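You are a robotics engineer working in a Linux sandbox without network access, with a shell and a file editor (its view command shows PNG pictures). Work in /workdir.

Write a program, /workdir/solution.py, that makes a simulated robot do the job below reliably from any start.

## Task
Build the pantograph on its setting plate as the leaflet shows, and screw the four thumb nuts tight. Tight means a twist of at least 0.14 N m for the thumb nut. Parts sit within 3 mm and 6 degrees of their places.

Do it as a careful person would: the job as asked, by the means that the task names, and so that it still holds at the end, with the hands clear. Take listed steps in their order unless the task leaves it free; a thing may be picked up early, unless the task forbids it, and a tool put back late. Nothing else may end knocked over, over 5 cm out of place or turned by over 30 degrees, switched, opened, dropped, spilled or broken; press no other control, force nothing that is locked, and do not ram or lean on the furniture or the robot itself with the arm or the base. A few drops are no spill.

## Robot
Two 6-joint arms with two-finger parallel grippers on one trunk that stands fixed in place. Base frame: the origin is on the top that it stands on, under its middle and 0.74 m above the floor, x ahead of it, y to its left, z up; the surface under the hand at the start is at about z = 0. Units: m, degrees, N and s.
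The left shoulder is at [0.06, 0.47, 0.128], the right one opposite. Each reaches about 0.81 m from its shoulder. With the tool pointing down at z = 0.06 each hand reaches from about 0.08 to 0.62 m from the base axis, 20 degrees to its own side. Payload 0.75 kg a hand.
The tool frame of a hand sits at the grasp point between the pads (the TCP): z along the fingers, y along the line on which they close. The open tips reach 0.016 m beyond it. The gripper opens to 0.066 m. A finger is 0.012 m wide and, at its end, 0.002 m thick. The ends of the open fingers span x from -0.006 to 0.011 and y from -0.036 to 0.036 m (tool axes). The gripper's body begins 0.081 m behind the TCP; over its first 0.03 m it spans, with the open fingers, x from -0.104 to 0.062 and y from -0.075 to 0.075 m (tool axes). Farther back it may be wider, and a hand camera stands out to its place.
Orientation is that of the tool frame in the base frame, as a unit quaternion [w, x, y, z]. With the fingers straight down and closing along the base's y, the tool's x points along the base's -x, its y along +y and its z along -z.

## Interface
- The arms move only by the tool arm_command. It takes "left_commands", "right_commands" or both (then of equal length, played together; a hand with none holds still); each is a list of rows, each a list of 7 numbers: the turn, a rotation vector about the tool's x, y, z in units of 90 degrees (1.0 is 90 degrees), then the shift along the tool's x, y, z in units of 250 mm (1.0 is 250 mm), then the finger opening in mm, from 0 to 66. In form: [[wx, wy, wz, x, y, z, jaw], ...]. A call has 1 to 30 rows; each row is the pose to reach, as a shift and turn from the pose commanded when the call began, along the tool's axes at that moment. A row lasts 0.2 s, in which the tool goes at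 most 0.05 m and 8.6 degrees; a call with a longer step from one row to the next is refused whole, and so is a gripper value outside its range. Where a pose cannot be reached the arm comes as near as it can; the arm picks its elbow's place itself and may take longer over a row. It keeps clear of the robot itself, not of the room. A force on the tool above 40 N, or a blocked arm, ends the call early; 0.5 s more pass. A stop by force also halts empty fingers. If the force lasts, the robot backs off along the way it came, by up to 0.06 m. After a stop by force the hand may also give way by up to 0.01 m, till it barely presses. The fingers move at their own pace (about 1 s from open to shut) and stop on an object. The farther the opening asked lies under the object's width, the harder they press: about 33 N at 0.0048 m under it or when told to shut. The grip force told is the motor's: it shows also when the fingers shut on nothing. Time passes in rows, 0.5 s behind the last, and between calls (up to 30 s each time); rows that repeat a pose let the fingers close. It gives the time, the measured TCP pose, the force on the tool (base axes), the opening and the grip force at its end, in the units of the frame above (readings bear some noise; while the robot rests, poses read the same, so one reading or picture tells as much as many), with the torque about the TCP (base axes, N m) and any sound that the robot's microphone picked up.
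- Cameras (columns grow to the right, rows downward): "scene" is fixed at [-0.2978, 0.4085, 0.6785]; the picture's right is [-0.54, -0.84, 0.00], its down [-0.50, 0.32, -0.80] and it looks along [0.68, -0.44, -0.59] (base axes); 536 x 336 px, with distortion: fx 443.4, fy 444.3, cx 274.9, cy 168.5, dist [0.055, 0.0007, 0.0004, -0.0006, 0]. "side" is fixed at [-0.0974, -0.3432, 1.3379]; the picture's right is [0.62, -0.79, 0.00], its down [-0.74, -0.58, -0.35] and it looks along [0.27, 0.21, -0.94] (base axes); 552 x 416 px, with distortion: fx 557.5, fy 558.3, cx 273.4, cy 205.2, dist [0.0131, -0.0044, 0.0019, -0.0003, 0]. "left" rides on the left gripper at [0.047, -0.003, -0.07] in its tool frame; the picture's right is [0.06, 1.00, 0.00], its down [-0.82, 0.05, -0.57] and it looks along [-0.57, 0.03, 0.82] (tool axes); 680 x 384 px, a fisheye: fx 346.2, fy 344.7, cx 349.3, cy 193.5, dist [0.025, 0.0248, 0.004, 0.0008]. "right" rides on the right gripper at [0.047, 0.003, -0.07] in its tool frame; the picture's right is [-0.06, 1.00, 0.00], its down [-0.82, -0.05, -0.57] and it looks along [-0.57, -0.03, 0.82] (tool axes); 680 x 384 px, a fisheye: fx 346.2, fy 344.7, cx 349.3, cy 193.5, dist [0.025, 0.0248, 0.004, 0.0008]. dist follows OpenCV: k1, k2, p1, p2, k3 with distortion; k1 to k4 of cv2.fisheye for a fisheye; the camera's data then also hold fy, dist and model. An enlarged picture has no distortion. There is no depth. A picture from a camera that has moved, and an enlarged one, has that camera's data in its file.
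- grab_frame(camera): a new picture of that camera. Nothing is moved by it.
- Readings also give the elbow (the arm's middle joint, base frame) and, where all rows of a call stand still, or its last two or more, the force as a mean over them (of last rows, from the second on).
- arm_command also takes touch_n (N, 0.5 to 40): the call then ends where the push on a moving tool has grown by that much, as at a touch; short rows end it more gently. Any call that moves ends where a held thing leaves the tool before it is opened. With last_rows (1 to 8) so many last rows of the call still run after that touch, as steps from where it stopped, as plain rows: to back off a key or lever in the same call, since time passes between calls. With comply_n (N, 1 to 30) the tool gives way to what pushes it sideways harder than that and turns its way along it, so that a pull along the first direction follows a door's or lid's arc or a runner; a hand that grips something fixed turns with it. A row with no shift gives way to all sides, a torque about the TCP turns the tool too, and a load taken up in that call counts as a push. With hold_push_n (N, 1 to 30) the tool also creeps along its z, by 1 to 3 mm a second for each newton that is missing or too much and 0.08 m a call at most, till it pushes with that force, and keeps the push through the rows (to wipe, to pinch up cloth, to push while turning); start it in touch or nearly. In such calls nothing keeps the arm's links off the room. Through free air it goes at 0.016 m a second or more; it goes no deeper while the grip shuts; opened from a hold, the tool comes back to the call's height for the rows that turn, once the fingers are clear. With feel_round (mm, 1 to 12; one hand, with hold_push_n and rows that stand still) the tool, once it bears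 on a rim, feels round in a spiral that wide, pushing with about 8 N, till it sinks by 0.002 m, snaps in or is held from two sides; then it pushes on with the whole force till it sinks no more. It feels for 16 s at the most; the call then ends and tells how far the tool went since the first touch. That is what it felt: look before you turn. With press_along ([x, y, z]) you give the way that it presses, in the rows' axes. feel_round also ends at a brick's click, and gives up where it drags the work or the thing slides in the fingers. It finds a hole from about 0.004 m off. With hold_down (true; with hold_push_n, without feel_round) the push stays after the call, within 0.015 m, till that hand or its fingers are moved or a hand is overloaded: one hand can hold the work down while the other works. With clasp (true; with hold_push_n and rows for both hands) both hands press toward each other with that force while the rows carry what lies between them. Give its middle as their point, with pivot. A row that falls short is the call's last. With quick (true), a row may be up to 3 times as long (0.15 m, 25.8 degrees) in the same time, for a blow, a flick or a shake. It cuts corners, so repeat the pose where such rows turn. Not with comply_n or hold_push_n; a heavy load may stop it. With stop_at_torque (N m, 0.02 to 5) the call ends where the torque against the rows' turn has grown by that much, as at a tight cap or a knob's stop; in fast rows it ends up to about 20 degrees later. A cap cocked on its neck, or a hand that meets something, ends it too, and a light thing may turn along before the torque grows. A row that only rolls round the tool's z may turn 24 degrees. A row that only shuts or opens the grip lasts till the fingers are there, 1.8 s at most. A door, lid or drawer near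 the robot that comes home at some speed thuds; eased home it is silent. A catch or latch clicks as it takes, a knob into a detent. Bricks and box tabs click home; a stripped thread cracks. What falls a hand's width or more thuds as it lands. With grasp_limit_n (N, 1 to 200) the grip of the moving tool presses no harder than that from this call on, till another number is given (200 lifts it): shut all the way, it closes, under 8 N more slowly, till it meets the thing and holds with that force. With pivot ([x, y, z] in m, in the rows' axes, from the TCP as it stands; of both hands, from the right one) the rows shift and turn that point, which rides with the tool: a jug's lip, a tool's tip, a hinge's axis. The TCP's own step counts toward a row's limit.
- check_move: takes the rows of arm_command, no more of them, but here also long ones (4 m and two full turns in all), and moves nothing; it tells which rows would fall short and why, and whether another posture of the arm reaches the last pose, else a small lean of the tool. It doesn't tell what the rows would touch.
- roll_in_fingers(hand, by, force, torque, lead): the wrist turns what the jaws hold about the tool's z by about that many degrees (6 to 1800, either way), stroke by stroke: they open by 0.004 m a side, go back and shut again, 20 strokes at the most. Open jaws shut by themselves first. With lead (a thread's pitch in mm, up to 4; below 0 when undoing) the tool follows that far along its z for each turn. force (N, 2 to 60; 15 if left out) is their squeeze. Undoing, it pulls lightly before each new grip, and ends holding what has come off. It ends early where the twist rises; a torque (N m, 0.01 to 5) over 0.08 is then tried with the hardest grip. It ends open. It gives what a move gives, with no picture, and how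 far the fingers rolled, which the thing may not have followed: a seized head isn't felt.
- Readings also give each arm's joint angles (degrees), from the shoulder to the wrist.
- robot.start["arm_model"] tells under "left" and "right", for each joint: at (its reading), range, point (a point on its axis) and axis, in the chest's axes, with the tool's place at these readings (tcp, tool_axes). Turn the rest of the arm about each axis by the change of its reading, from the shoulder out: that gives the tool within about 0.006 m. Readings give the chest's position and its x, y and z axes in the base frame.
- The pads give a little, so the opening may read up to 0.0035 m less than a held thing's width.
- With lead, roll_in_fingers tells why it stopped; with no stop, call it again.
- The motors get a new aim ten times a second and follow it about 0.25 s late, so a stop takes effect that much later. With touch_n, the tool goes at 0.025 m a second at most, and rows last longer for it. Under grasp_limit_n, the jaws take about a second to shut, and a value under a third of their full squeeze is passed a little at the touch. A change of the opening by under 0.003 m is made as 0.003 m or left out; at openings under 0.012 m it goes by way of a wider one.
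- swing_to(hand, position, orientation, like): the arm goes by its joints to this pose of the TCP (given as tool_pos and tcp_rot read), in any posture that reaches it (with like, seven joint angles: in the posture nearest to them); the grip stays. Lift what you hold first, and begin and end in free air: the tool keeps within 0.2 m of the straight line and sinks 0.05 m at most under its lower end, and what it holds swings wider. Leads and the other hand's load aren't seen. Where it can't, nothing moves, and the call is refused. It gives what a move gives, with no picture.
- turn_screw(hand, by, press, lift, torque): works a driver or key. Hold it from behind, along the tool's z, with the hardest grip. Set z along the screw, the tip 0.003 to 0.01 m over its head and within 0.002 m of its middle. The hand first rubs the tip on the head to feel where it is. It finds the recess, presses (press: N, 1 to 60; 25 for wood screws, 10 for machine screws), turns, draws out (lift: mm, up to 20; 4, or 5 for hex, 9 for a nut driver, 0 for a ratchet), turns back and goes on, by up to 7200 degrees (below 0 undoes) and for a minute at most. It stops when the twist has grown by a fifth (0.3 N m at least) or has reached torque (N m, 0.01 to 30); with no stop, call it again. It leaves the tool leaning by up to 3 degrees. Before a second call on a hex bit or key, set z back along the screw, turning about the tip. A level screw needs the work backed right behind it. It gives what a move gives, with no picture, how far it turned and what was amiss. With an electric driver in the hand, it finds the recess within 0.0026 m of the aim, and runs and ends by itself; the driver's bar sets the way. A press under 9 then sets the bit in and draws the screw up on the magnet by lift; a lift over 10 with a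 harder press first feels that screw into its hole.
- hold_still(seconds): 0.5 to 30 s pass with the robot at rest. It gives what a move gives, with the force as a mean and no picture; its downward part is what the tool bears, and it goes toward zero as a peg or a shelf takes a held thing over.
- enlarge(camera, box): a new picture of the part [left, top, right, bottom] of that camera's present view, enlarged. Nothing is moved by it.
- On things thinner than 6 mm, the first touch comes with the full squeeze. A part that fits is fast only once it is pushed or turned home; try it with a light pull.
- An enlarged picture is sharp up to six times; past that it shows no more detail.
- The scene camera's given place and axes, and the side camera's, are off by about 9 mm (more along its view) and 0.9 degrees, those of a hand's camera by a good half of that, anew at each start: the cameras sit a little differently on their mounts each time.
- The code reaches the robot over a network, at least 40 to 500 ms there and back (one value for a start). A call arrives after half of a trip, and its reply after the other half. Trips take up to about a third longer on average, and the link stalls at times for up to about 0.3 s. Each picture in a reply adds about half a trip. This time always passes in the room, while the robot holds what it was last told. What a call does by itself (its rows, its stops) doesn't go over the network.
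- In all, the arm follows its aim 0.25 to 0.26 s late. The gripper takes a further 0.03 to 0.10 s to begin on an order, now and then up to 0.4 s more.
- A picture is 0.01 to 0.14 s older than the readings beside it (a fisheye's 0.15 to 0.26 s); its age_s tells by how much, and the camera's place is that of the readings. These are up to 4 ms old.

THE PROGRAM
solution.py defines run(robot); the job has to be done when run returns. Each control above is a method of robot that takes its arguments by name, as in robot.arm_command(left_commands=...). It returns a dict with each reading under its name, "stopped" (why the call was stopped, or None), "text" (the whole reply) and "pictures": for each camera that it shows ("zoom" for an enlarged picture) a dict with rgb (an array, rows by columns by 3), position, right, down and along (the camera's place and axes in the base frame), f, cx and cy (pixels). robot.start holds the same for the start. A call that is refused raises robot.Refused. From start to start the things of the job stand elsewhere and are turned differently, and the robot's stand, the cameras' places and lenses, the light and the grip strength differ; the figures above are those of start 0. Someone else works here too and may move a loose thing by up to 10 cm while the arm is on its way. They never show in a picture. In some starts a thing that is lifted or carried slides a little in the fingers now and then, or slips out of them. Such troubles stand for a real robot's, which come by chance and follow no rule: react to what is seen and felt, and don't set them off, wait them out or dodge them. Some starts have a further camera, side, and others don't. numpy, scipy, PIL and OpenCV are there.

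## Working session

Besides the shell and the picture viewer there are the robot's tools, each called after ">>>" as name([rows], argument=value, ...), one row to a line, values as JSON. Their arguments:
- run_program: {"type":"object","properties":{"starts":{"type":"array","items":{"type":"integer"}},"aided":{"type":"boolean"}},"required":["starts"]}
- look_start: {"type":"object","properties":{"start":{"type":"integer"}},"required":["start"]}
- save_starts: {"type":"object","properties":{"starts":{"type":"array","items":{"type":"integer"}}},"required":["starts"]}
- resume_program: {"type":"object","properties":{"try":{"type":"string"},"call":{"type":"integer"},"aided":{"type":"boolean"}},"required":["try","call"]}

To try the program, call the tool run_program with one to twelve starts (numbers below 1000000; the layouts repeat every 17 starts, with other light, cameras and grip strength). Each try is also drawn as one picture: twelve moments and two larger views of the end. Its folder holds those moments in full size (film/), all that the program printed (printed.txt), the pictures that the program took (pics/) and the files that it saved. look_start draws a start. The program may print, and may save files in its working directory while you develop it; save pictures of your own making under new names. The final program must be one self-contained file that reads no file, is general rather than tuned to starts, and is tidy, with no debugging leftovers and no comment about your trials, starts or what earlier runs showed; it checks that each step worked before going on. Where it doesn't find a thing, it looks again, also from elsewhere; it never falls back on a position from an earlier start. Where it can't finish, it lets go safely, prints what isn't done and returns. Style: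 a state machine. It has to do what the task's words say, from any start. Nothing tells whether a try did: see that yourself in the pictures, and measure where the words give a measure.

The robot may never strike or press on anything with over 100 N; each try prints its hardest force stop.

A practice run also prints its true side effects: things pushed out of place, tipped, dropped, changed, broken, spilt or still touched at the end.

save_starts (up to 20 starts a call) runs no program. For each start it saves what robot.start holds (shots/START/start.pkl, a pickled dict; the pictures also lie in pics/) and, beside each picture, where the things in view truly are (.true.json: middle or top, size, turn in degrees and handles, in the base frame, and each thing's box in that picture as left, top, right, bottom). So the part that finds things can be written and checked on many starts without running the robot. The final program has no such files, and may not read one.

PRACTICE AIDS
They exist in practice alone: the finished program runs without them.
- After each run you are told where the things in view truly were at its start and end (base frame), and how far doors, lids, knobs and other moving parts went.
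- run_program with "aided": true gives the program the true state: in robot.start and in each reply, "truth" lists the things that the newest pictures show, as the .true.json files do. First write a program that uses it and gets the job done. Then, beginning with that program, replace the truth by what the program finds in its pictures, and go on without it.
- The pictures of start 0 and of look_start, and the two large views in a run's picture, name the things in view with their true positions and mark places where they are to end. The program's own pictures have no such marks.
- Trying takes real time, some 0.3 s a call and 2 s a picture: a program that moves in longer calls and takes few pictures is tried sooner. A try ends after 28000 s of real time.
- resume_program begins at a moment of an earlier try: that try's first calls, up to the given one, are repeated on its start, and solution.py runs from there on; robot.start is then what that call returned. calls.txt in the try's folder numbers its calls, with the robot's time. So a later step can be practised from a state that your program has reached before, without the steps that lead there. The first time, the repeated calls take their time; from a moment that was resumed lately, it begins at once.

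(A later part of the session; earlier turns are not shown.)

```bash
cd /workdir; cat src/s30*.py src/s35*.py src/s38*.py src/s40*.py
```

```text
# ---------------------------------------------------------------- the kit, in millimetres
# All places are given in the plate's frame: origin in the middle of its top, x away from the
# robot, y to the left.

TABLE, BOARD, RAILS = -21 * MM, -12 * MM, 10 * MM
WALL = -0.65
JOINTS = {"pivot": (-83.85, 150), "A": (0, 75), "B": (83.85, 0), "C": (0, -75),
          "D": (-83.85, 0), "pencil": (-83.85, -150)}
POCKETS = "ABCD"
SIDES = np.array([(1, 0, 0), (-1, 0, 0), (0, 1, 0), (0, -1, 0)])


def fittings_shape():
    """The pivot and the rails that carry the bars."""
    shape = Shape(5 * MM)
    for x in (-41.2, 41.2):
        shape.box((x - 3.5, 215, -12), (x + 3.5, 396, 10), None, None)
    shape.cylinder(*JOINTS["pivot"], 0, 10, 12, YELLOWER, None)
    shape.cylinder(*JOINTS["pivot"], 10, 21, 3.5, None)
    return shape


def setting_shape():
    """What stands fast: the fittings, the plate with its pockets and drawing, and the board."""
    shape = fittings_shape()
    shape.box((-110, -175, -10), (110, 175, 0), LIGHTER)
    shape.box((-149.4, -409.4, -21), (149.4, 409.4, -12), None, None)
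    for out in SIDES:
        along = np.cross(UP, out)
        for name in POCKETS:
            middle = np.r_[JOINTS[name], 0] + 11.5 * out
            shape.mark_line(middle - 10.4 * along, middle + 10.4 * along, -out, DARKER, 3 * MM)
        a, b = ((out + k * along + UP) * (150, 410, -12.6) for k in (-1, 1))
        shape.mark_line(a, b, -out, BLUER, 9 * MM)
    for ends in (("pivot", "A"), "AB", "BC", ("C", "pencil"), "AD", "DC"):
        a, b = (np.r_[JOINTS[name], 0.0] for name in ends)
        along = unit(b - a)
        shape.mark_line(a + 24 * along, b - 24 * along, np.cross(UP, along), STROKE, 2 * MM)
    return shape


def post_shape():
    shape = Shape(1.5 * MM)
    shape.box((-10.9, -10.9, 1.2), (10.9, 10.9, 16), BLACKER)
    shape.box((-9.5, -9.5, 0), (9.5, 9.5, 1.2), None, None)
    shape.cylinder(0, 0, 16, 29.4, 3.5, ANY, None)
    shape.cylinder(0, 0, 29.4, 37.2, 2.4, ANY, None)
    shape.mark_circle(0, 0, 38.3, 1.5, ANY)
    return shape


def nut_shape():
    shape = Shape(1.5 * MM)
    shape.cylinder(0, 0, 3.0, 11.2, 12.2, YELLOWER, None)
    shape.cylinder(0, 0, 0, 3.0, 6.9, ANY)
    for z, facing in ((11.2, 1), (0, -1)):
        shape.mark_circle(0, 0, z, 2.9, ANY, facing, count=32)
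    return shape


def bar_shape(half, holes, pencil=None):
    shape = Shape(3 * MM)
    shape.box((-half, -9, 0), (half, 9, 7), None, None)
    for z, facing in ((7, 1), (0, -1)):
        for out in SIDES:
            a, b = ((out + k * np.cross(UP, out) + UP) * (half, 9, z) for k in (-1, 1))
            shape.mark_line(a, b, -out, ANY, facing=facing)
        for x in holes:
            shape.mark_circle(x, 0, z, 4.05, ANY, facing)
    for x in np.arange(holes[0], half - 12, 14.0625):
        if np.abs(x - np.array(holes)).min() > 1:
            shape.mark_line((x, -4, 7), (x, 4, 7), (1, 0, 0), STROKE)
    if pencil:
        shape.cylinder(pencil, 0, 7, 14.5, 6.35, YELLOWER, None)
        shape.cylinder(pencil, 0, 14.5, 40, 3.5, REDDER, None)
        shape.cylinder(pencil, 0, -15.5, 0, 2, None)
    return shape


FITTINGS, SETTING = fittings_shape(), setting_shape()
# A finger as the hand camera sees it, in the tool frame, with y counted from its pad outward.
FINGER = np.array([(-28.4, 7.2, -60), (-12.2, 2.84, -14), (-1.65, -0.13, 16), (8.25, -0.13, 16),
                   (8.25, 1.88, 16), (14.4, 14.8, -14), (18.7, 23.8, -35), (20.5, 60, -35),
                   (-40, 60, -60)])


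def finger_outline(opening, side):
    return (FINGER * MM + [0, opening / 2, 0]) * [1, side, 1]


def fingers_shape(opening):
    shape = Shape(1.5 * MM)
    for side in (-1, 1):
        corners = finger_outline(opening, side) / MM
        for i, j, inside in ((1, 2, (0.3, side, 0)), (2, 3, (0, side, 0)), (4, 5, (-1, -0.3 * side, 0))):
            a, b = corners[i], corners[j]
            shape.mark_line(0.95 * a + 0.05 * b, 0.05 * a + 0.95 * b, inside, DARKER,
                            length(b - a) / 20 * MM, facing=-1)
    return shape


def hand_points(opening):
    """Points on the fingers, the gripper's body and its camera, in the tool frame."""
    points = []
    for back in (0, 6, 12, 20, 30, 42, 55, 75):
        thick = min(2 + 0.43 * back, 24) if back < 50 else 38
        for x in np.linspace(min(-1.7 - 0.35 * back, -6), 8.3 + 0.2 * back, 3):
            points += [(x, side * (opening / MM / 2 + y), 16 - back) for side in (-1, 1) for y in (0, thick)]
    for z in (-81, -115):
        points += [(x, y, z) for x in (-40, 0, 30) for y in (-75, -40, 0, 40, 75)]
        points += [(x, y, z) for x in (-104, -75, 62) for y in (-40, 0, 40)]
    points += [(x, y, z) for x in (-40, 40) for y in (-50, 50) for z in (-170, -230)]
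    points += [(x, y, z) for x, z in ((35, -64), (66, -68)) for y in (-22, 22)]
    return np.array(points) * MM
def grasp_pose(x, z, yaw, lean, rise):
    """Tool pose in a part's frame with the ends of the pads at (x, 0, z); higher if it leans."""
    z += rise * abs(np.sin(np.radians(2 * lean)))
    return hand_down((x * MM, 0, z * MM), yaw, lean) @ shift(z=-11 * MM)


class Kind:
    """A sort of part: its shape, the turns that leave it alike, how it rests and how it is held."""

    def __init__(self, name, shape, middle, width, likes, rests, grips):
        self.name, self.shape = name, shape
        self.middle, self.width = np.array([0, 0, middle * MM]), width * MM
        self.likes, self.rests = turn("z", np.array(likes, float)), np.array(rests)
        self.opening = self.width + 12 * MM
        self.grasps = np.array([grasp for grasp, _ in grips])
        self.grasp_costs = np.array([cost for _, cost in grips])
        self.points = shape.hull()
        self.radius = length(self.points - self.middle).max()
        self.is_bar = self.radius > 0.05


LEANS = (0, 5, -5, 10, -10, 20, -20, 30, -30, 40, -40, 50, -50, 60, -60, 75, -75, 90, -90)
POST = Kind("post", post_shape(), 10, 22, (0, 90, 180, 270),
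            [np.eye(4), shift(-0.01, 0, 0.011) @ turn("y", 90)],
            [(grasp_pose(0, 13, 0, lean, 2.5), abs(lean) / 60) for lean in LEANS])
NUT = Kind("nut", nut_shape(), 6.7, 24, np.arange(0, 360, 15),
           [np.eye(4), shift(-0.007, 0, 0.0122) @ turn("y", 90)],
           [(grasp_pose(0, 7.2, 0, lean, 4), abs(lean) / 60) for lean in LEANS]
           + [(grasp_pose(0, 4, 0, lean, -4), 1) for lean in (130, -130, 140, -140, 180)])


def bar_kind(name, half, holes, pencil, places, rest):
    holds = [(4, lean, abs(lean) / 30) for lean in (0, 5, -5, 10, -10, 18, -18, 26, -26)]
    holds += [(6.2, lean, 0.5 + abs(lean) / 30) for lean in (0, 8, -8)]
    grips = [(grasp_pose(x, z, yaw, lean, 4), cost + more + 0.3 * (x * np.cos(np.radians(yaw)) > 0))
             for x, cost in places for yaw in (0, 180) for z, lean, more in holds]
    kind = Kind(name, bar_shape(half, holes, pencil), 3.5, 18, (0,) if pencil else (0, 180), [rest], grips)
    kind.holes = holes
    return kind


LONG_BAR = bar_kind("long bar", 123.3, (-112.5, 0, 112.5), None, [(26, 0)], np.eye(4))
SHORT_BAR = bar_kind("short bar", 67.1, (-56.25, 56.25), None, [(0, 0), (22, 0.5)], np.eye(4))
PENCIL_BAR = bar_kind("pencil bar", 123.3, (-112.5, 0), 112.5, [(26, 0), (-26, 0.6), (58, 0.8)],
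                      shift(z=8.1 * MM) @ turn("y", -3.76))
BARS = (LONG_BAR, SHORT_BAR, PENCIL_BAR)
# ---------------------------------------------------------------- the arms


class Mishap(Exception):
    """A step did not go as planned."""


class NoWay(Mishap):
    """A move was not begun, for want of room or reach."""


class Chain:
    """Kinematics in degrees: heading, shoulder dip, elbow bend, forearm roll, wrist bend, roll."""

    def __init__(self, model, chest):
        shoulder, elbow, wrist = np.array(model["point"])[[1, 3, 5]]
        self.shoulder = shoulder + chest
        self.links = length(np.diff([shoulder, elbow, wrist, model["tcp"]], axis=0))

    def forward(self, q):
        q = np.moveaxis(q, -1, 0)
        upper, fore, hand = shift(x=self.links)
        return (pose(p=self.shoulder) @ turn("z", q[0]) @ turn("y", q[1]) @ upper
                @ turn("y", q[2]) @ fore @ turn("x", q[3]) @ turn("y", q[4]) @ turn("x", q[5])
                @ hand @ turn("y", 90))

    def joints(self, T, least_bend=0.0):
        """Joint angles for tool poses; a wrist that is out of reach is drawn in on its level."""
        a, b, c = self.links
        wrist = T[..., :3, 3] - c * T[..., :3, 2] - self.shoulder
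        longest = a * a + b * b + 2 * a * b * np.cos(np.radians(least_bend))
        h = wrist[..., 2]
        r = np.minimum(length(wrist[..., :2]), np.sqrt(np.maximum(longest - h * h, 0)))
        bend = np.arccos(np.clip((r * r + h * h - a * a - b * b) / (2 * a * b), -1, 1))
        dip = -np.arctan2(h, r) - np.arctan2(b * np.sin(bend), a + b * np.cos(bend))
        q = [heading(wrist), np.degrees(dip), np.degrees(bend)]
        W = inverse(turn("z", q[0]) @ turn("y", q[1] + q[2])) @ T @ turn("y", -90)
        rest = [np.arctan2(W[..., 1, 0], -W[..., 2, 0]), np.arccos(np.clip(W[..., 0, 0], -1, 1)),
                np.arctan2(W[..., 0, 1], W[..., 0, 2])]
        return np.stack(q + list(np.degrees(rest)), -1)


class Calibration:
    """Where an arm's tool and camera truly are, learnt from sightings of the plate and fingers.

    The unknowns are the joints' offsets, the camera's mount and the robot's place by the plate.
    """

    USUAL_BASE = shift(-0.34, 0, TABLE)
    DOUBT = np.r_[np.full(6, 2.5), spread(0.6, 6), spread((0.05, 0.05, 30), (200, 200, 0.5))]

    def __init__(self, chain, mount):
        self.chain, self.given_mount = chain, mount
        self.x = np.zeros(18)
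        self.sightings = {"plate": [], "fingers": []}

    def base(self):
        return twist(self.x[12:]) @ self.USUAL_BASE

    def mount(self):
        return self.given_mount @ twist(self.x[6:12])

    def tool(self, q):
        return self.base() @ self.chain.forward(q + self.x[:6])

    def joints(self, T, least_bend=0.0):
        return self.chain.joints(inverse(self.base()) @ T, least_bend) - self.x[:6]

    def add(self, kind, q, view, fit):
        camera = inverse(fit.T) @ view.pose
        information = adjoint(camera).T @ (fit.information + np.eye(6)) @ adjoint(camera)
        covariance = np.linalg.inv(information) + np.diag(spread(0.08, 0.2) ** 2)
        self.sightings[kind].append((q, camera, np.linalg.cholesky(np.linalg.inv(covariance)).T))
        stacks = {kind: [np.array(column) for column in zip(*rows)]
                  for kind, rows in self.sightings.items() if rows}

        def misfit(x):
            self.x = x
            terms = [x / self.DOUBT]
            for kind, (q, camera, weight) in stacks.items():
                expected = self.tool(q) @ self.mount() if kind == "plate" else self.mount()
                terms.append((weight @ untwist(inverse(camera) @ expected)[..., None]).ravel())
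            return np.concatenate(terms)

        self.x = least_squares(misfit, self.x, x_scale=self.DOUBT, loss="soft_l1", f_scale=2,
                               ftol=1e-4, max_nfev=40).x


class Arm:
    """One arm. Poses are true ones in the plate's frame; only the aim is in the robot's terms."""

    LEAST_BEND, WIDEST = 10.0, 0.0655
    LIMITS = np.array([(-150, 150), (-170, -12), (11, 160), (-120, 120), (14, 121), (-168, 168)])

    def __init__(self, robot, name):
        self.robot, self.name, self.side = robot, name, 1 if name == "left" else -1
        start = robot.start
        self.chain = Chain(start["arm_model"][name], start["chest position"])
        self.take(start)
        self.jaw = min(self.width, self.WIDEST)
        self.picture = picture = start["pictures"][name]
        U, _, Vt = np.linalg.svd(np.array([picture[k] for k in ("right", "down", "along")]).T)
        mount = inverse(self.chain.forward(self.q)) @ pose(U @ Vt, picture["position"])
        self.calibration = Calibration(self.chain, mount)
        self.tint = 0.0
        self.guess_aim()

    @property
    def tool(self):
        return self.calibration.tool(self.q)

    def take(self, reply):
        w, x, y, z = reply[self.name + "_tcp_rot"]
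        R = Rotation.from_quat([x, y, z, w]).as_matrix()
        self.q = self.chain.joints(pose(R, reply[self.name + "_tool_pos"]))
        self.width = reply[self.name + "_grip_width"]
        return reply

    def strain(self, T):
        """A cost for holding tool poses that grows toward the joints' limits; inf beyond them."""
        q = self.calibration.joints(T)
        spare = np.minimum(q - self.LIMITS[:, 0], self.LIMITS[:, 1] - q) / [10, 5, 16, 50, 12, 30]
        spare = np.concatenate([spare, self.elbow_gap(q)[..., None] / 0.02 - 0.6], -1)
        cost = (np.clip(1 - spare, 0, 1) ** 2).sum(-1) + 0.2 * (q[..., 5] / 168) ** 2
        return np.where(spare.min(-1) < 0, np.inf, cost)

    def elbow_gap(self, q):
        """How far the back of the elbow is from the wall."""
        q = q + self.calibration.x[:6]
        upper = (self.calibration.base() @ pose(p=self.chain.shoulder)
                 @ turn("z", q[..., 0]) @ turn("y", q[..., 1]))
        return apply(upper, [(0.32, -0.045, 0.088), (0.32, 0.045, 0.088)])[..., 1].min(-1) - WALL

    def joints_for(self, T):
        """Joint angles for a tool pose, or for the nearest one that the arm can take."""
        q = self.calibration.joints(T, self.LEAST_BEND)
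        return np.clip(q, self.LIMITS[:, 0] - 2, self.LIMITS[:, 1] + 2)

    def lag(self, q):
        """How far the aim must lead each joint: for its sag, and either way for its friction."""
        load = 3.5 + 10 * length(apply(self.chain.forward(q), [0, 0, -0.2])[:2] - self.chain.shoulder[:2])
        return (np.array([0.03, 0.1 - 0.146 * load, -0.42, 0, 0, 0]),
                np.array([0.08, 0.22 + 0.05 * load, 0.3, 0.15, 0.15, 0.15]))

    def guess_aim(self):
        self.aim = self.chain.forward(self.q + self.lag(self.q)[0])

    def play(self, aims, **options):
        """Send the aim through these poses, in as many rows and calls as that takes."""
        steps = [self.aim]
        for aim in aims:
            far, turned = distance(steps[-1], aim)
            count = int(max(far / 0.04, turned / 7)) + 1
            steps.extend(blend(steps[-1], aim, np.arange(1, count + 1) / count))
        for first in range(1, len(steps), 16):
            part = np.array(steps[first:first + 16])
            x = untwist(inverse(self.aim) @ part)
            rows = np.c_[x[:, :3] / (np.pi / 2), x[:, 3:] / 0.25, np.full(len(x), self.jaw / MM)]
            reply = self.take(self.robot.arm_command(**{self.name + "_commands": rows.tolist()}, **options))
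            self.aim = part[-1]
            if reply["stopped"]:
                self.guess_aim()
                raise Mishap(f"the {self.name} arm stopped: {reply['stopped']}")

    def follow(self, path):
        """Lead the joints along a path of angles."""
        sag, band = self.lag(self.q)
        way = np.clip((self.chain.joints(self.aim) - self.q - sag) / band, -1, 1)
        aims = []
        for before, q in zip([self.q, *path], path):
            way = np.clip(way + (q - before) / 0.3, -1, 1)
            sag, band = self.lag(q)
            aims.append(self.chain.forward(q + sag + way * band))
        self.play(aims + aims[-1:])
        if np.abs(self.chain.joints(self.aim)[:3] - self.q[:3] - sag[:3]).max() > 1.8:
            self.guess_aim()

    def joint_path(self, start, end):
        far = distance(self.chain.forward(start), self.chain.forward(end))[0]
        count = int(max(far / 0.03, np.abs(end - start).max() / 5.5)) + 1
        return start + (end - start) * np.arange(1, count + 1)[:, None] / count

    def swing(self, T):
        self.follow(self.joint_path(self.q, self.joints_for(T)))

    def slide(self, T, step=0.015):
        """Go straight to a nearby pose."""
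        count = int(distance(self.tool, T)[0] / step) + 1
        poses = blend(self.tool, T, np.arange(1, count + 1) / count)
        self.follow(self.joints_for(poses))

    def nudge(self, T):
        """Move the aim on by as much as the joints lack of a nearby pose."""
        self.play([self.chain.forward(self.chain.joints(self.aim) + self.joints_for(T) - self.q)])

    def set_jaw(self, opening):
        self.jaw = opening
        self.play([self.aim] * 2)

    def look(self, points=None):
        """A picture from the hand, enlarged to show these points if any are given."""
        camera = self.tool @ self.calibration.mount()
        if points is None:
            picture = self.robot.grab_frame(camera=self.name)["pictures"][self.name]
        else:
            lens = View(self.picture, camera)
            uv = lens.project(points)
            low, high = uv.min(0), uv.max(0)
            half = np.clip((high - low).max() / 2, 57, lens.size[1] / 2)
            middle = np.clip((low + high) / 2, half, lens.size - half)
            box = [int(value) for value in np.r_[middle - half, middle + half]]
            picture = self.robot.enlarge(camera=self.name, box=box)["pictures"]["zoom"]
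        view = View(picture, camera)
        view.q, view.opening, view.tint = self.q, self.width, self.tint
        return self.update(view)

    def sees(self, tools, points):
        """Which points the camera would show past the open fingers from these tool poses."""
        lens = View(self.picture, self.calibration.mount())
        for side in (-1, 1):
            lens.hide(finger_outline(self.WIDEST, side), 0.04)
        return lens.shows(lens.project(apply(inverse(tools), points)), 15)

    def update(self, view):
        """Give a picture its pose and the mask of the fingers by the present calibration."""
        tool = self.calibration.tool(view.q)
        view.pose = tool @ self.calibration.mount()
        view.hidden[:] = 0
        margin = 0.006 if self.calibration.sightings["fingers"] else 0.06
        for side in (-1, 1):
            view.hide(apply(tool, finger_outline(view.opening, side)), margin)
        return view
```

```bash
cd /workdir; cat src/s45*.py src/s50*.py src/s60*.py src/s65*.py
```

```text
# ---------------------------------------------------------------- finding the plate

# Tool places (x, y toward the arm's own side, z) with yaw, pitch and sway for calibrating an arm.
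TOUR = ((-0.07, 0.04, 0.24, 0, 15, 0), (-0.12, 0.06, 0.11, -10, -12, 0),
        (-0.05, 0.23, 0.15, -80, -20, 0), (-0.04, 0.09, 0.13, -55, 10, 22),
        (0.02, 0.07, 0.13, -150, 15, 0), (-0.03, 0.04, 0.12, -70, 0, -22),
        (-0.03, 0.02, 0.14, 70, 15, 0), (-0.01, 0.04, 0.065, -20, 10, 0))


def sight_setting(arm, view, others=(), doubt=0):
    """Fit plate and board in a picture and, if that is borne out, calibrate the arm further by it.

    doubt is 2 when their place is unknown, 1 when the camera's is still rough, else 0.
    """
    starts = [np.eye(4)]
    if doubt == 2:
        places = [shift(x, y) for x in (-0.05, 0.05) for y in (-0.08, 0.0, 0.08)]
        starts = [best_pose(view, SETTING, scatter(T, T, spread((2, 2, 9), (30, 35, 8)), 2000), 30) for T in places]
    fits = []
    for T in starts:
        if doubt:
            T = best_pose(view, SETTING, scatter(T, view.pose, spread(2.5, 8), 2000), 20)
            T = best_pose(view, SETTING, scatter(T, view.pose, spread(1.0, 4), 1000), 10)
        fits.append(fit_shape([view], SETTING, T, (12, 12, 8, 6, 4, 3, 2, 2)[0 if doubt else 3:], others,
                              (T, view.pose, spread(1.0, 4) * (5 if doubt else 1))))
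    fit = max(fits, key=lambda fit: fit.merit)
    if fit.support < 0.65 or fit.count < 80:
        return False
    arm.calibration.add("plate", view.q, view, fit)
    return True


def sight_fingers(arm):
    """Fit the open fingers, seen against the plate, to learn how the camera sits to them."""
    shape = fingers_shape(arm.width)
    corners = np.vstack([finger_outline(arm.width + 0.016, side)[1:6] for side in (-1, 1)])
    view = arm.look(apply(arm.tool, corners))
    view.hidden[:] = 0
    T = best_pose(view, shape, scatter(arm.tool, arm.tool, spread(0.5, 2.5), 2000), 10)
    fit = fit_shape([view], shape, T, (8, 6, 4, 3, 2, 2), prior=(T, np.eye(4), spread(1.5, 5)))
    if fit.support > 0.7:
        arm.calibration.add("fingers", arm.q, view, fit)
    return fit.support > 0.7


def calibrate(arm, first_stop):
    """Take an arm's camera round the plate; gives the pictures, each with its true pose."""
    side, views, sightings = arm.side, [], arm.calibration.sightings
    for x, y, z, yaw, pitch, sway in TOUR:
        T = hand_down((x, side * y, z), side * yaw, pitch, side * sway)
        arm.swing(T if views else first_stop @ T)
        views.append(arm.look())
        known = len(sightings["plate"])
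        if not sight_setting(arm, views[-1], doubt=(known < 1) + (known < 5)) and not known:
            raise Mishap(f"the {arm.name} camera does not see the plate")
    if not sight_fingers(arm):
        arm.swing(hand_down((-0.02, side * 0.06, 0.07), side * 20, 10))
        if not sight_fingers(arm):
            raise Mishap(f"the {arm.name} camera does not see its fingers")
    for index, view in enumerate(views):
        arm.update(view)
        sightings["plate"] = [row for row in sightings["plate"] if row[0] is not view.q]
        sight_setting(arm, view)
    if len(sightings["plate"]) < 6:
        raise Mishap(f"the {arm.name} camera saw the plate too seldom")
    return [arm.update(view) for view in views]


def find_leaflet(views):
    """Pose of the foot of the leaflet, which leans behind the board, by its outline."""
    shape, whiter = Shape(12 * MM), (-0.55, -0.15, 0.82)
    shape.mark_line((-16, -210, 2), (-16, 210, 2), (1, 0, 0), whiter, 25 * MM)
    for side in (-1, 1):
        for end, look in (((170, 210 * side, 2), whiter), ((90, 210 * side, 180), LIGHTER)):
            shape.mark_line((0, 210 * side, 2), end, (0, -side, 0), look)
    rows = shape.edges(UP)

    def best(poses, mrad):
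        return poses[sum(score_poses(view, poses, rows, pixels(view, mrad), 0.1) for view in views).argmax()]

    x, y = np.meshgrid(np.arange(0.175, 0.24, 0.008), np.arange(-0.2, 0.2, 0.005))
    T = best(shift(x.ravel(), y.ravel(), TABLE), 20)
    return best(scatter(T, T, spread((0, 0, 1.2), (4, 4, 0)), 500), 10)
# ---------------------------------------------------------------- finding loose parts

def ground(points):
    """Height of the plate, board or table under these places."""
    x, y = np.abs(points[..., 0]), np.abs(points[..., 1])
    return np.where((x < 0.11) & (y < 0.175), 0, np.where((x < 0.15) & (y < 0.41), BOARD, TABLE))


def disc(diameter):
    return cv2.getStructuringElement(cv2.MORPH_ELLIPSE, (diameter, diameter))


def ground_map(view, cell):
    """A grid of places on the ground, their pixel places, and which of them the picture shows."""
    x, y = np.meshgrid(np.arange(-0.39, 0.33, cell), np.arange(-0.63, 0.63, cell), indexing="ij")
    points = np.stack([x, y, x], -1)
    points[..., 2] = ground(points)
    uv = view.project(points)
    return points, uv, view.shows(uv) & (angle_between(view.pose[:3, 3] - points, UP) < 52)


def board_tint(view):
    """Log red over blue of the board, against which this camera's colours are judged."""
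    points, uv, seen = ground_map(view, 6 * MM)
    colour = sample(view.log_colour(1), uv)[seen & (points[..., 2] == BOARD)]
    return np.median(colour[:, 0] - colour[:, 2])


def notice(view, kind, known):
    """Places of blobs of a post's or nut's colour and size that no known (shape, pose) explains."""
    cell = 1.5 * MM
    points, uv, seen = ground_map(view, cell)
    colour = sample(view.log_colour(pixels(view, 2)), uv)
    warmth, light = colour[..., 0] - colour[..., 2] - view.tint, colour[..., 2].copy()
    for level, share in ((0, 0.6), (BOARD, 1.0), (TABLE, 0.65)):
        region = seen & (points[..., 2] == level)
        if region.any():
            light[region] -= np.percentile(light[region], 65) + np.log(share)
    if kind is NUT:
        mask = (warmth > 0.62) | ((light > 0.6) & (points[..., 2] == BOARD))
    else:
        mask = (light < -0.1) & (warmth > 0.02) & (warmth < 0.36) & (3 * warmth - light > 0.42)
    mask = cv2.morphologyEx((mask & seen).astype(np.uint8), cv2.MORPH_OPEN, disc(2))
    mask = fill_holes(cv2.morphologyEx(mask, cv2.MORPH_CLOSE, disc(5)))
    cells = np.nonzero(mask)
    for shape, T in known:
        back = inverse(T)
        mask[cells] &= ~shape.covers(apply(back, points[cells]), apply(back, view.pose[:3, 3]), 1.5 * MM)
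    depth = cv2.distanceTransform(mask, cv2.DIST_L2, 5) * cell
    places = []
    while depth.max() > 5 * MM:
        peak = np.unravel_index(depth.argmax(), depth.shape)
        away = length(points[..., :2] - points[peak][:2])
        if depth[peak] < 20 * MM:
            ray = uv[(away < 16 * MM) & (depth > 0.6 * depth[peak])].mean(0)
            places.append(view.on_level(ray, points[peak][2] + kind.middle[2]))
        depth[away < max(24 * MM, 2 * depth[peak])] = 0
    return places


def fill_holes(mask):
    outlines, _ = cv2.findContours(mask, cv2.RETR_EXTERNAL, cv2.CHAIN_APPROX_SIMPLE)
    return cv2.drawContours(mask, outlines, -1, 1, cv2.FILLED)


def recognise(view, kind, point, count):
    """The best (score, pose) pairs of a post or nut near a point, from all ways that it may lie."""
    eye = view.pose[:3, 3]
    far = length(point - eye)
    frame = pose(turn_onto(UP, point - eye), point)
    half, reach, bins = 50, 13, 16
    grid = np.stack(np.meshgrid(*[np.arange(-half, half + 1) * MM] * 2, [0.0]), -1)[:, :, 0]
    uv = view.project(apply(frame, grid))
    patch = sample(view.log_colour(pixels(view, 0.6 * MM / far * 1000)), uv)
    looks = np.array([ANY, BLACKER, YELLOWER, DARKER])
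    dx, dy = (cv2.Sobel(patch, cv2.CV_32F, *order) / 3 for order in ((1, 0), (0, 1)))
    turns = np.arange(bins)[:, None, None, None] * 2 * np.pi / bins
    steps = dx * np.cos(turns) + dy * np.sin(turns)
    across = length(np.roll(steps, bins // 4, 0))
    strength = edge_strength(0 * steps, 0 * steps, steps, looks[:, None, None, None]) - 0.7 * across
    strength = np.tanh(np.maximum(strength, 0) / 0.2).reshape(-1, *patch.shape[:2])
    maps = np.array([np.where(view.shows(uv), (m + cv2.dilate(m, disc(3))) / 2, 0.2) for m in strength])
    windows = np.lib.stride_tricks.sliding_window_view(maps, (2 * reach + 1,) * 2, (1, 2))
    found = []
    for tilt in np.arange(0, 181, 10):
        sector = 360 / len(kind.likes)
        for side in np.linspace(0, sector, int(sector * np.sin(np.radians(tilt)) / 12) + 1, endpoint=False):
            facing = turn("y", 180 - tilt) @ turn("z", side) @ pose(p=-kind.middle)
            rows = kind.shape.edges(apply(inverse(facing), [0, 0, -far]))
            size, rows = len(rows), rows[::len(rows) // 80 + 1]
            look = length(rows[:, None, 9:] - looks).argmin(1)
            poses = turn("z", np.arange(0, 360, 10)) @ facing
            places, normals = project_edges(Pinhole(far), poses, rows)
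            ij = np.clip(np.rint(places / MM).astype(int) + half - reach, 0, 2 * (half - reach))
            which = look * bins + np.rint(heading(normals) / 360 * bins).astype(int) % bins
            scores = windows[which, ij[..., 1], ij[..., 0]].mean(1)
            scores = (scores - 0.45) * np.sqrt(size)
            scores[apply(frame @ poses, kind.points)[..., 2].min(1) < point[2] - 0.02] = -np.inf
            roll, y, x = np.unravel_index(scores.argmax(), scores.shape)
            found.append((scores.max(), frame @ shift((x - reach) * MM, (y - reach) * MM) @ poses[roll]))
    return sorted(found, key=lambda pair: -pair[0])[:count]


class Pinhole:
    """A camera on the z axis, this far before the origin, that draws at full size there."""

    def __init__(self, far):
        self.far = far

    def project(self, points):
        return points[..., :2] * self.far / (self.far + points[..., 2:])


def hovering(kind, T):
    """How far a part's lowest place is over the ground; below zero it would be sunk into it."""
    points = apply(T, kind.points)
    return min(SETTING.gap(points).min(), points[:, 2].min() - TABLE)


def at_rest(kind, T):
    """T laid flat on the ground, if it nearly lies so."""
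    floors = (T @ kind.likes[:, None] @ inverse(kind.rests)).reshape(-1, 4, 4)
    floor, middle = floors[floors[:, 2, 2].argmax()], apply(T, kind.middle)
    level = pose(turn_onto(floor[:3, 2], UP), middle) @ pose(p=-middle)
    foot = (level @ floor)[:3, 3]
    flat = raised(level @ T, ground(foot) - foot[2])
    alike = angle_between(floor[:3, 2], UP) < 6 and abs(ground(foot) - foot[2]) < 2.5 * MM
    return flat if alike and hovering(kind, flat) > -0.5 * MM else T


def locate(views, kind, point, others):
    """The fit of a post or nut near a point that pictures from two sides bear out best."""
    def merit(fit):
        return fit.merit - 6 * max(-hovering(kind, fit.T) / MM - 1.5, 0)

    trials = []
    for view, other in (views, views[::-1]):
        for _, T in recognise(view, kind, point, 8):
            ray = unit(apply(T, kind.middle) - view.pose[:3, 3])
            poses = pose(p=np.outer(np.r_[0, -21:22:1.5] * MM, ray)) @ T
            trials.append(fit_shape(views, kind.shape, best_pose(other, kind.shape, poses, 8), (8, 6, 4), others))
    fits = [fit_shape(views, kind.shape, fit.T, (4, 3, 3, 3), others) for fit in sorted(trials, key=merit)[-5:]]
    return max(fits, key=merit)


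def notice_holes(view):
    """Pixel places of dark round spots with wood all round them."""
    cell = 1.25 * MM
    points = ground_map(view, cell)[0]
    points[..., 2] = RAILS + 7 * MM
    uv = view.project(points)
    colour = sample(view.log_colour(0.8), uv)
    red = np.where(view.shows(uv), colour[..., 0], 0).astype(np.float32)
    ring = np.zeros((11, 11), np.uint8)
    cv2.circle(ring, (5, 5), 5, 1)
    warmth = cv2.erode(colour[..., 0] - colour[..., 2] - np.float32(view.tint), ring)
    depth = cv2.erode(red, ring) - cv2.blur(red, (3, 3))
    peaks = (depth > 0.12) & (depth >= cv2.dilate(depth, disc(13))) & (warmth > 0.1) & (red > 0)
    return uv[peaks][np.argsort(-depth[peaks])[:25]]


def fit_bar(views, kind, T, others, scales=(12, 8, 6, 4, 3, 3)):
    return fit_shape(views, kind.shape, T, scales, others, (T, np.eye(4), spread((1.0, 6, 6), 12)))


def overlap(kind, T, other, place):
    """Whether two bars would lie along each other."""
    inside = other.shape.gap(apply(inverse(place) @ T, kind.points)) < 8 * MM
    return inside.mean() > 0.35


def find_bars(views, others):
    """(kind, pose) of all bars that the pictures show, found by their pairs of holes."""
    holes = [(view, notice_holes(view)) for view in views]
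    guesses = []
    for level in (17 * MM, 6 * MM, -8 * MM):
        points = np.vstack([view.on_level(uv, level) for view, uv in holes])
        for i, j in np.argwhere(np.abs(length(points[:, None] - points) - 0.1125) < 6 * MM):
            middle = pose(p=(points[i] + points[j]) / 2) @ turn("z", heading(points[j] - points[i]))
            guesses += [(kind, middle @ shift(-(kind.holes[0] + 56.25) * MM, 0, -7 * MM)) for kind in BARS]
    fits = []
    for kind in BARS:
        poses = np.array([T for other, T in guesses if other is kind]).reshape(-1, 4, 4)
        if not len(poses):
            continue
        rows = kind.shape.edges(UP)[::2]
        scores = sum(score_poses(view, poses, rows, pixels(view, 7)) for view in views)
        for _ in range(8):
            T = poses[scores.argmax()]
            fits.append((kind, fit_bar(views, kind, T, others)))
            scores[(length(poses[:, :3, 3] - T[:3, 3]) < 0.02) & (poses[:, :3, 0] @ T[:3, 0] > 0.98)] = 0
    bars = []
    for kind, fit in sorted(fits, key=lambda pair: (0.6 - pair[1].support) * pair[1].count):
        if fit.support > 0.62 and not any(overlap(kind, fit.T, *bar) or overlap(*bar, kind, fit.T) for bar in bars):
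            bars.append((kind, fit.T))
    return bars
# ---------------------------------------------------------------- free space

def robot_shape():
    """The robot's pole and the feet of its arms, in the base frame."""
    shape = Shape(1.0)
    shape.cylinder(0, 0, 0, 800, 60, None)
    for y in (-470, 470):
        shape.cylinder(60, y, 0, 25, 112, None)
        shape.cylinder(60, y, 0, 170, 65, None)
    return shape


def leaflet_slab():
    """The leaning leaflet with its foot, in a frame that leans with it."""
    shape = Shape(1.0)
    shape.box((-12, -220, -30), (80, 220, 300), None)
    return shape


def gaps(points, obstacles, enough=0.06, floor=TABLE):
    """How far each point is from the table, the wall and the (shape, pose) obstacles."""
    flat = points.reshape(-1, 3)
    gap = np.minimum((flat[:, 1:] - [WALL, floor]).min(-1), enough)
    for shape, T in obstacles:
        local = apply(inverse(T), flat)
        near = ((local > shape.low - enough) & (local < shape.high + enough)).all(-1)
        if near.any():
            gap[near] = np.minimum(gap[near], shape.gap(local[near]))
    return gap.reshape(points.shape[:-1])


def travel(arm, T, obstacles, load=np.zeros((0, 3))):
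    """Take the tool up, across by its joints and down to T, on a low way that clears everything."""
    hand = hand_points(max(arm.width, arm.jaw))
    points = np.vstack([hand, load])
    margin = np.r_[np.clip(0.02 - 0.15 * hand[:, 2], 0.018, 0.03), np.full(len(load), 0.016)]
    end = arm.joints_for(T)
    ends = np.array([arm.tool, arm.calibration.tool(end)])
    spare = (gaps(apply(ends, points), obstacles) - margin).min(-1)
    ways = [[end]]
    for level in (0.075, 0.105, 0.15):
        up, over = (arm.joints_for(raised(P, max(level - P[2, 3], 0))) for P in (arm.tool, T))
        ways += [[up, end], [over, end], [up, over, end]]
        ways += [[up, (up + over) / 2 + draw * np.array([0, -1, 1.2, 0, -0.2, 0]), over, end]
                 for draw in (4, 10, 22)]
    for way in ways:
        path = np.vstack([np.vstack([arm.joint_path(a, b), b]) for a, b in zip([arm.q, *way], way)])[:-1]
        tools = arm.calibration.tool(path)
        away = length(tools[:, None, :3, 3] - ends[:, :3, 3])
        needed = np.minimum((spare + 0.3 * away).min(-1) - 0.006, 0)
        clear = (gaps(apply(tools, points), obstacles) - margin).min(-1) > needed
        if clear.all() and arm.elbow_gap(path[1:]).min(initial=1) > 0.006:
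            return arm.follow(path)
    raise NoWay(f"no free way for the {arm.name} arm")


def viewpoints(arm, points, far, obstacles):
    """Tool poses from which the hand camera sees points ahead of the fingers, with their costs."""
    yaw, pitch = (a.ravel() for a in np.meshgrid(np.arange(-180, 180, 20), (-30, -15, 0, 15, 30)))
    T = hand_down(np.zeros(3), yaw, pitch)
    mount = arm.calibration.mount()
    T[:, :3, 3] = points.mean(0) - apply(T, mount[:3, 3] + far * np.array([-0.29, 0, 0.957]))
    cost = arm.strain(T) + (pitch / 40) ** 2 + length(arm.calibration.joints(T) - arm.q) / 200
    free = np.isfinite(cost) & (gaps(apply(T, hand_points(arm.WIDEST)), obstacles).min(-1) > 0.02)
    T, cost = T[free], cost[free]
    seen = arm.sees(T, points)
    for shape, place in obstacles[1:]:
        back = inverse(place)
        for row, eye in zip(seen, apply(back @ T, mount[:3, 3])):
            row &= ~shape.covers(apply(back, points), eye, 0)
    return T, cost + 4 * (1 - seen.mean(-1))
# ---------------------------------------------------------------- what lies where

class Part:
    """A part at its last known pose; job names its place once it sits there."""

    def __init__(self, kind, T):
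        self.kind, self.T = kind, T
        self.job, self.failures = None, 0

    @property
    def middle(self):
        return apply(self.T, self.kind.middle)

    @property
    def points(self):
        return apply(self.T, self.kind.points)


class Scene:
    """All that the pictures have shown so far."""

    def __init__(self):
        self.fixtures = [(SETTING, np.eye(4))]
        self.parts, self.phantoms = [], []

    def loose(self, kind):
        return [part for part in self.parts if part.kind is kind and not part.job]

    def obstacles(self, but=None):
        return self.fixtures + [(part.kind.shape, part.T) for part in self.parts if part is not but]

    def occluders(self, but=None):
        """(shape, pose, margin) of what may hide some edges of a part."""
        near = [part for part in self.parts if part is not but
                and (not but or length(part.middle - but.middle) < 0.07 + part.kind.radius + but.kind.radius)]
        return [(SETTING, np.eye(4), -0.5 * MM)] + [(part.kind.shape, part.T, 0.3 * MM) for part in near]

    def in_view(self, view, points):
        """Which points a picture shows from well above, with nothing known before them."""
        eye = view.pose[:3, 3]
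        seen = view.shows(view.project(points), 15) & (angle_between(eye - points, UP) < 46)
        for shape, T in self.fixtures[1:]:
            seen &= ~shape.covers(apply(inverse(T), points), apply(inverse(T), eye), 0)
        return seen

    def take_in(self, view):
        """Add the posts and nuts that a wide picture shows, and forget those that are gone."""
        known = [(FITTINGS, np.eye(4))] + self.fixtures[1:]
        known += [(part.kind.shape, part.T) for part in self.parts if part.job or part.kind.is_bar]
        for kind in (POST, NUT):
            places = notice(view, kind, known)
            for part in self.loose(kind):
                if (not lies_near(part.middle, places, 0.014) and self.in_view(view, part.points).all()
                        and recognise(view, kind, part.middle, 1)[0][0] < LIKENESS):
                    self.parts.remove(part)
            for place in places:
                if lies_near(place, [part.middle for part in self.loose(kind)] + self.phantoms, 0.014):
                    continue
                score, T = recognise(view, kind, place, 1)[0]
                found = Part(kind, T)
                taken = [part.middle for part in self.parts if not part.kind.is_bar]
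                if score > LIKENESS and not lies_near(found.middle, taken, 0.014):
                    self.parts.append(found)

    def take_in_bars(self, views):
        """Add the loose bars that wide pictures show, in place of those known there before."""
        seated = [part for part in self.parts if part.job and part.kind.is_bar]
        for kind, T in find_bars(views, [(part.kind.shape, part.T, 0.3 * MM) for part in seated]):
            same = [part for part in self.parts if part.kind.is_bar and overlap(kind, T, part.kind, part.T)]
            if not any(part.job for part in same):
                self.parts = [part for part in self.parts if part not in same] + [Part(kind, T)]


LIKENESS = 2.5


def lies_near(point, places, reach):
    return any(length((place - point)[:2]) < reach for place in places)
```

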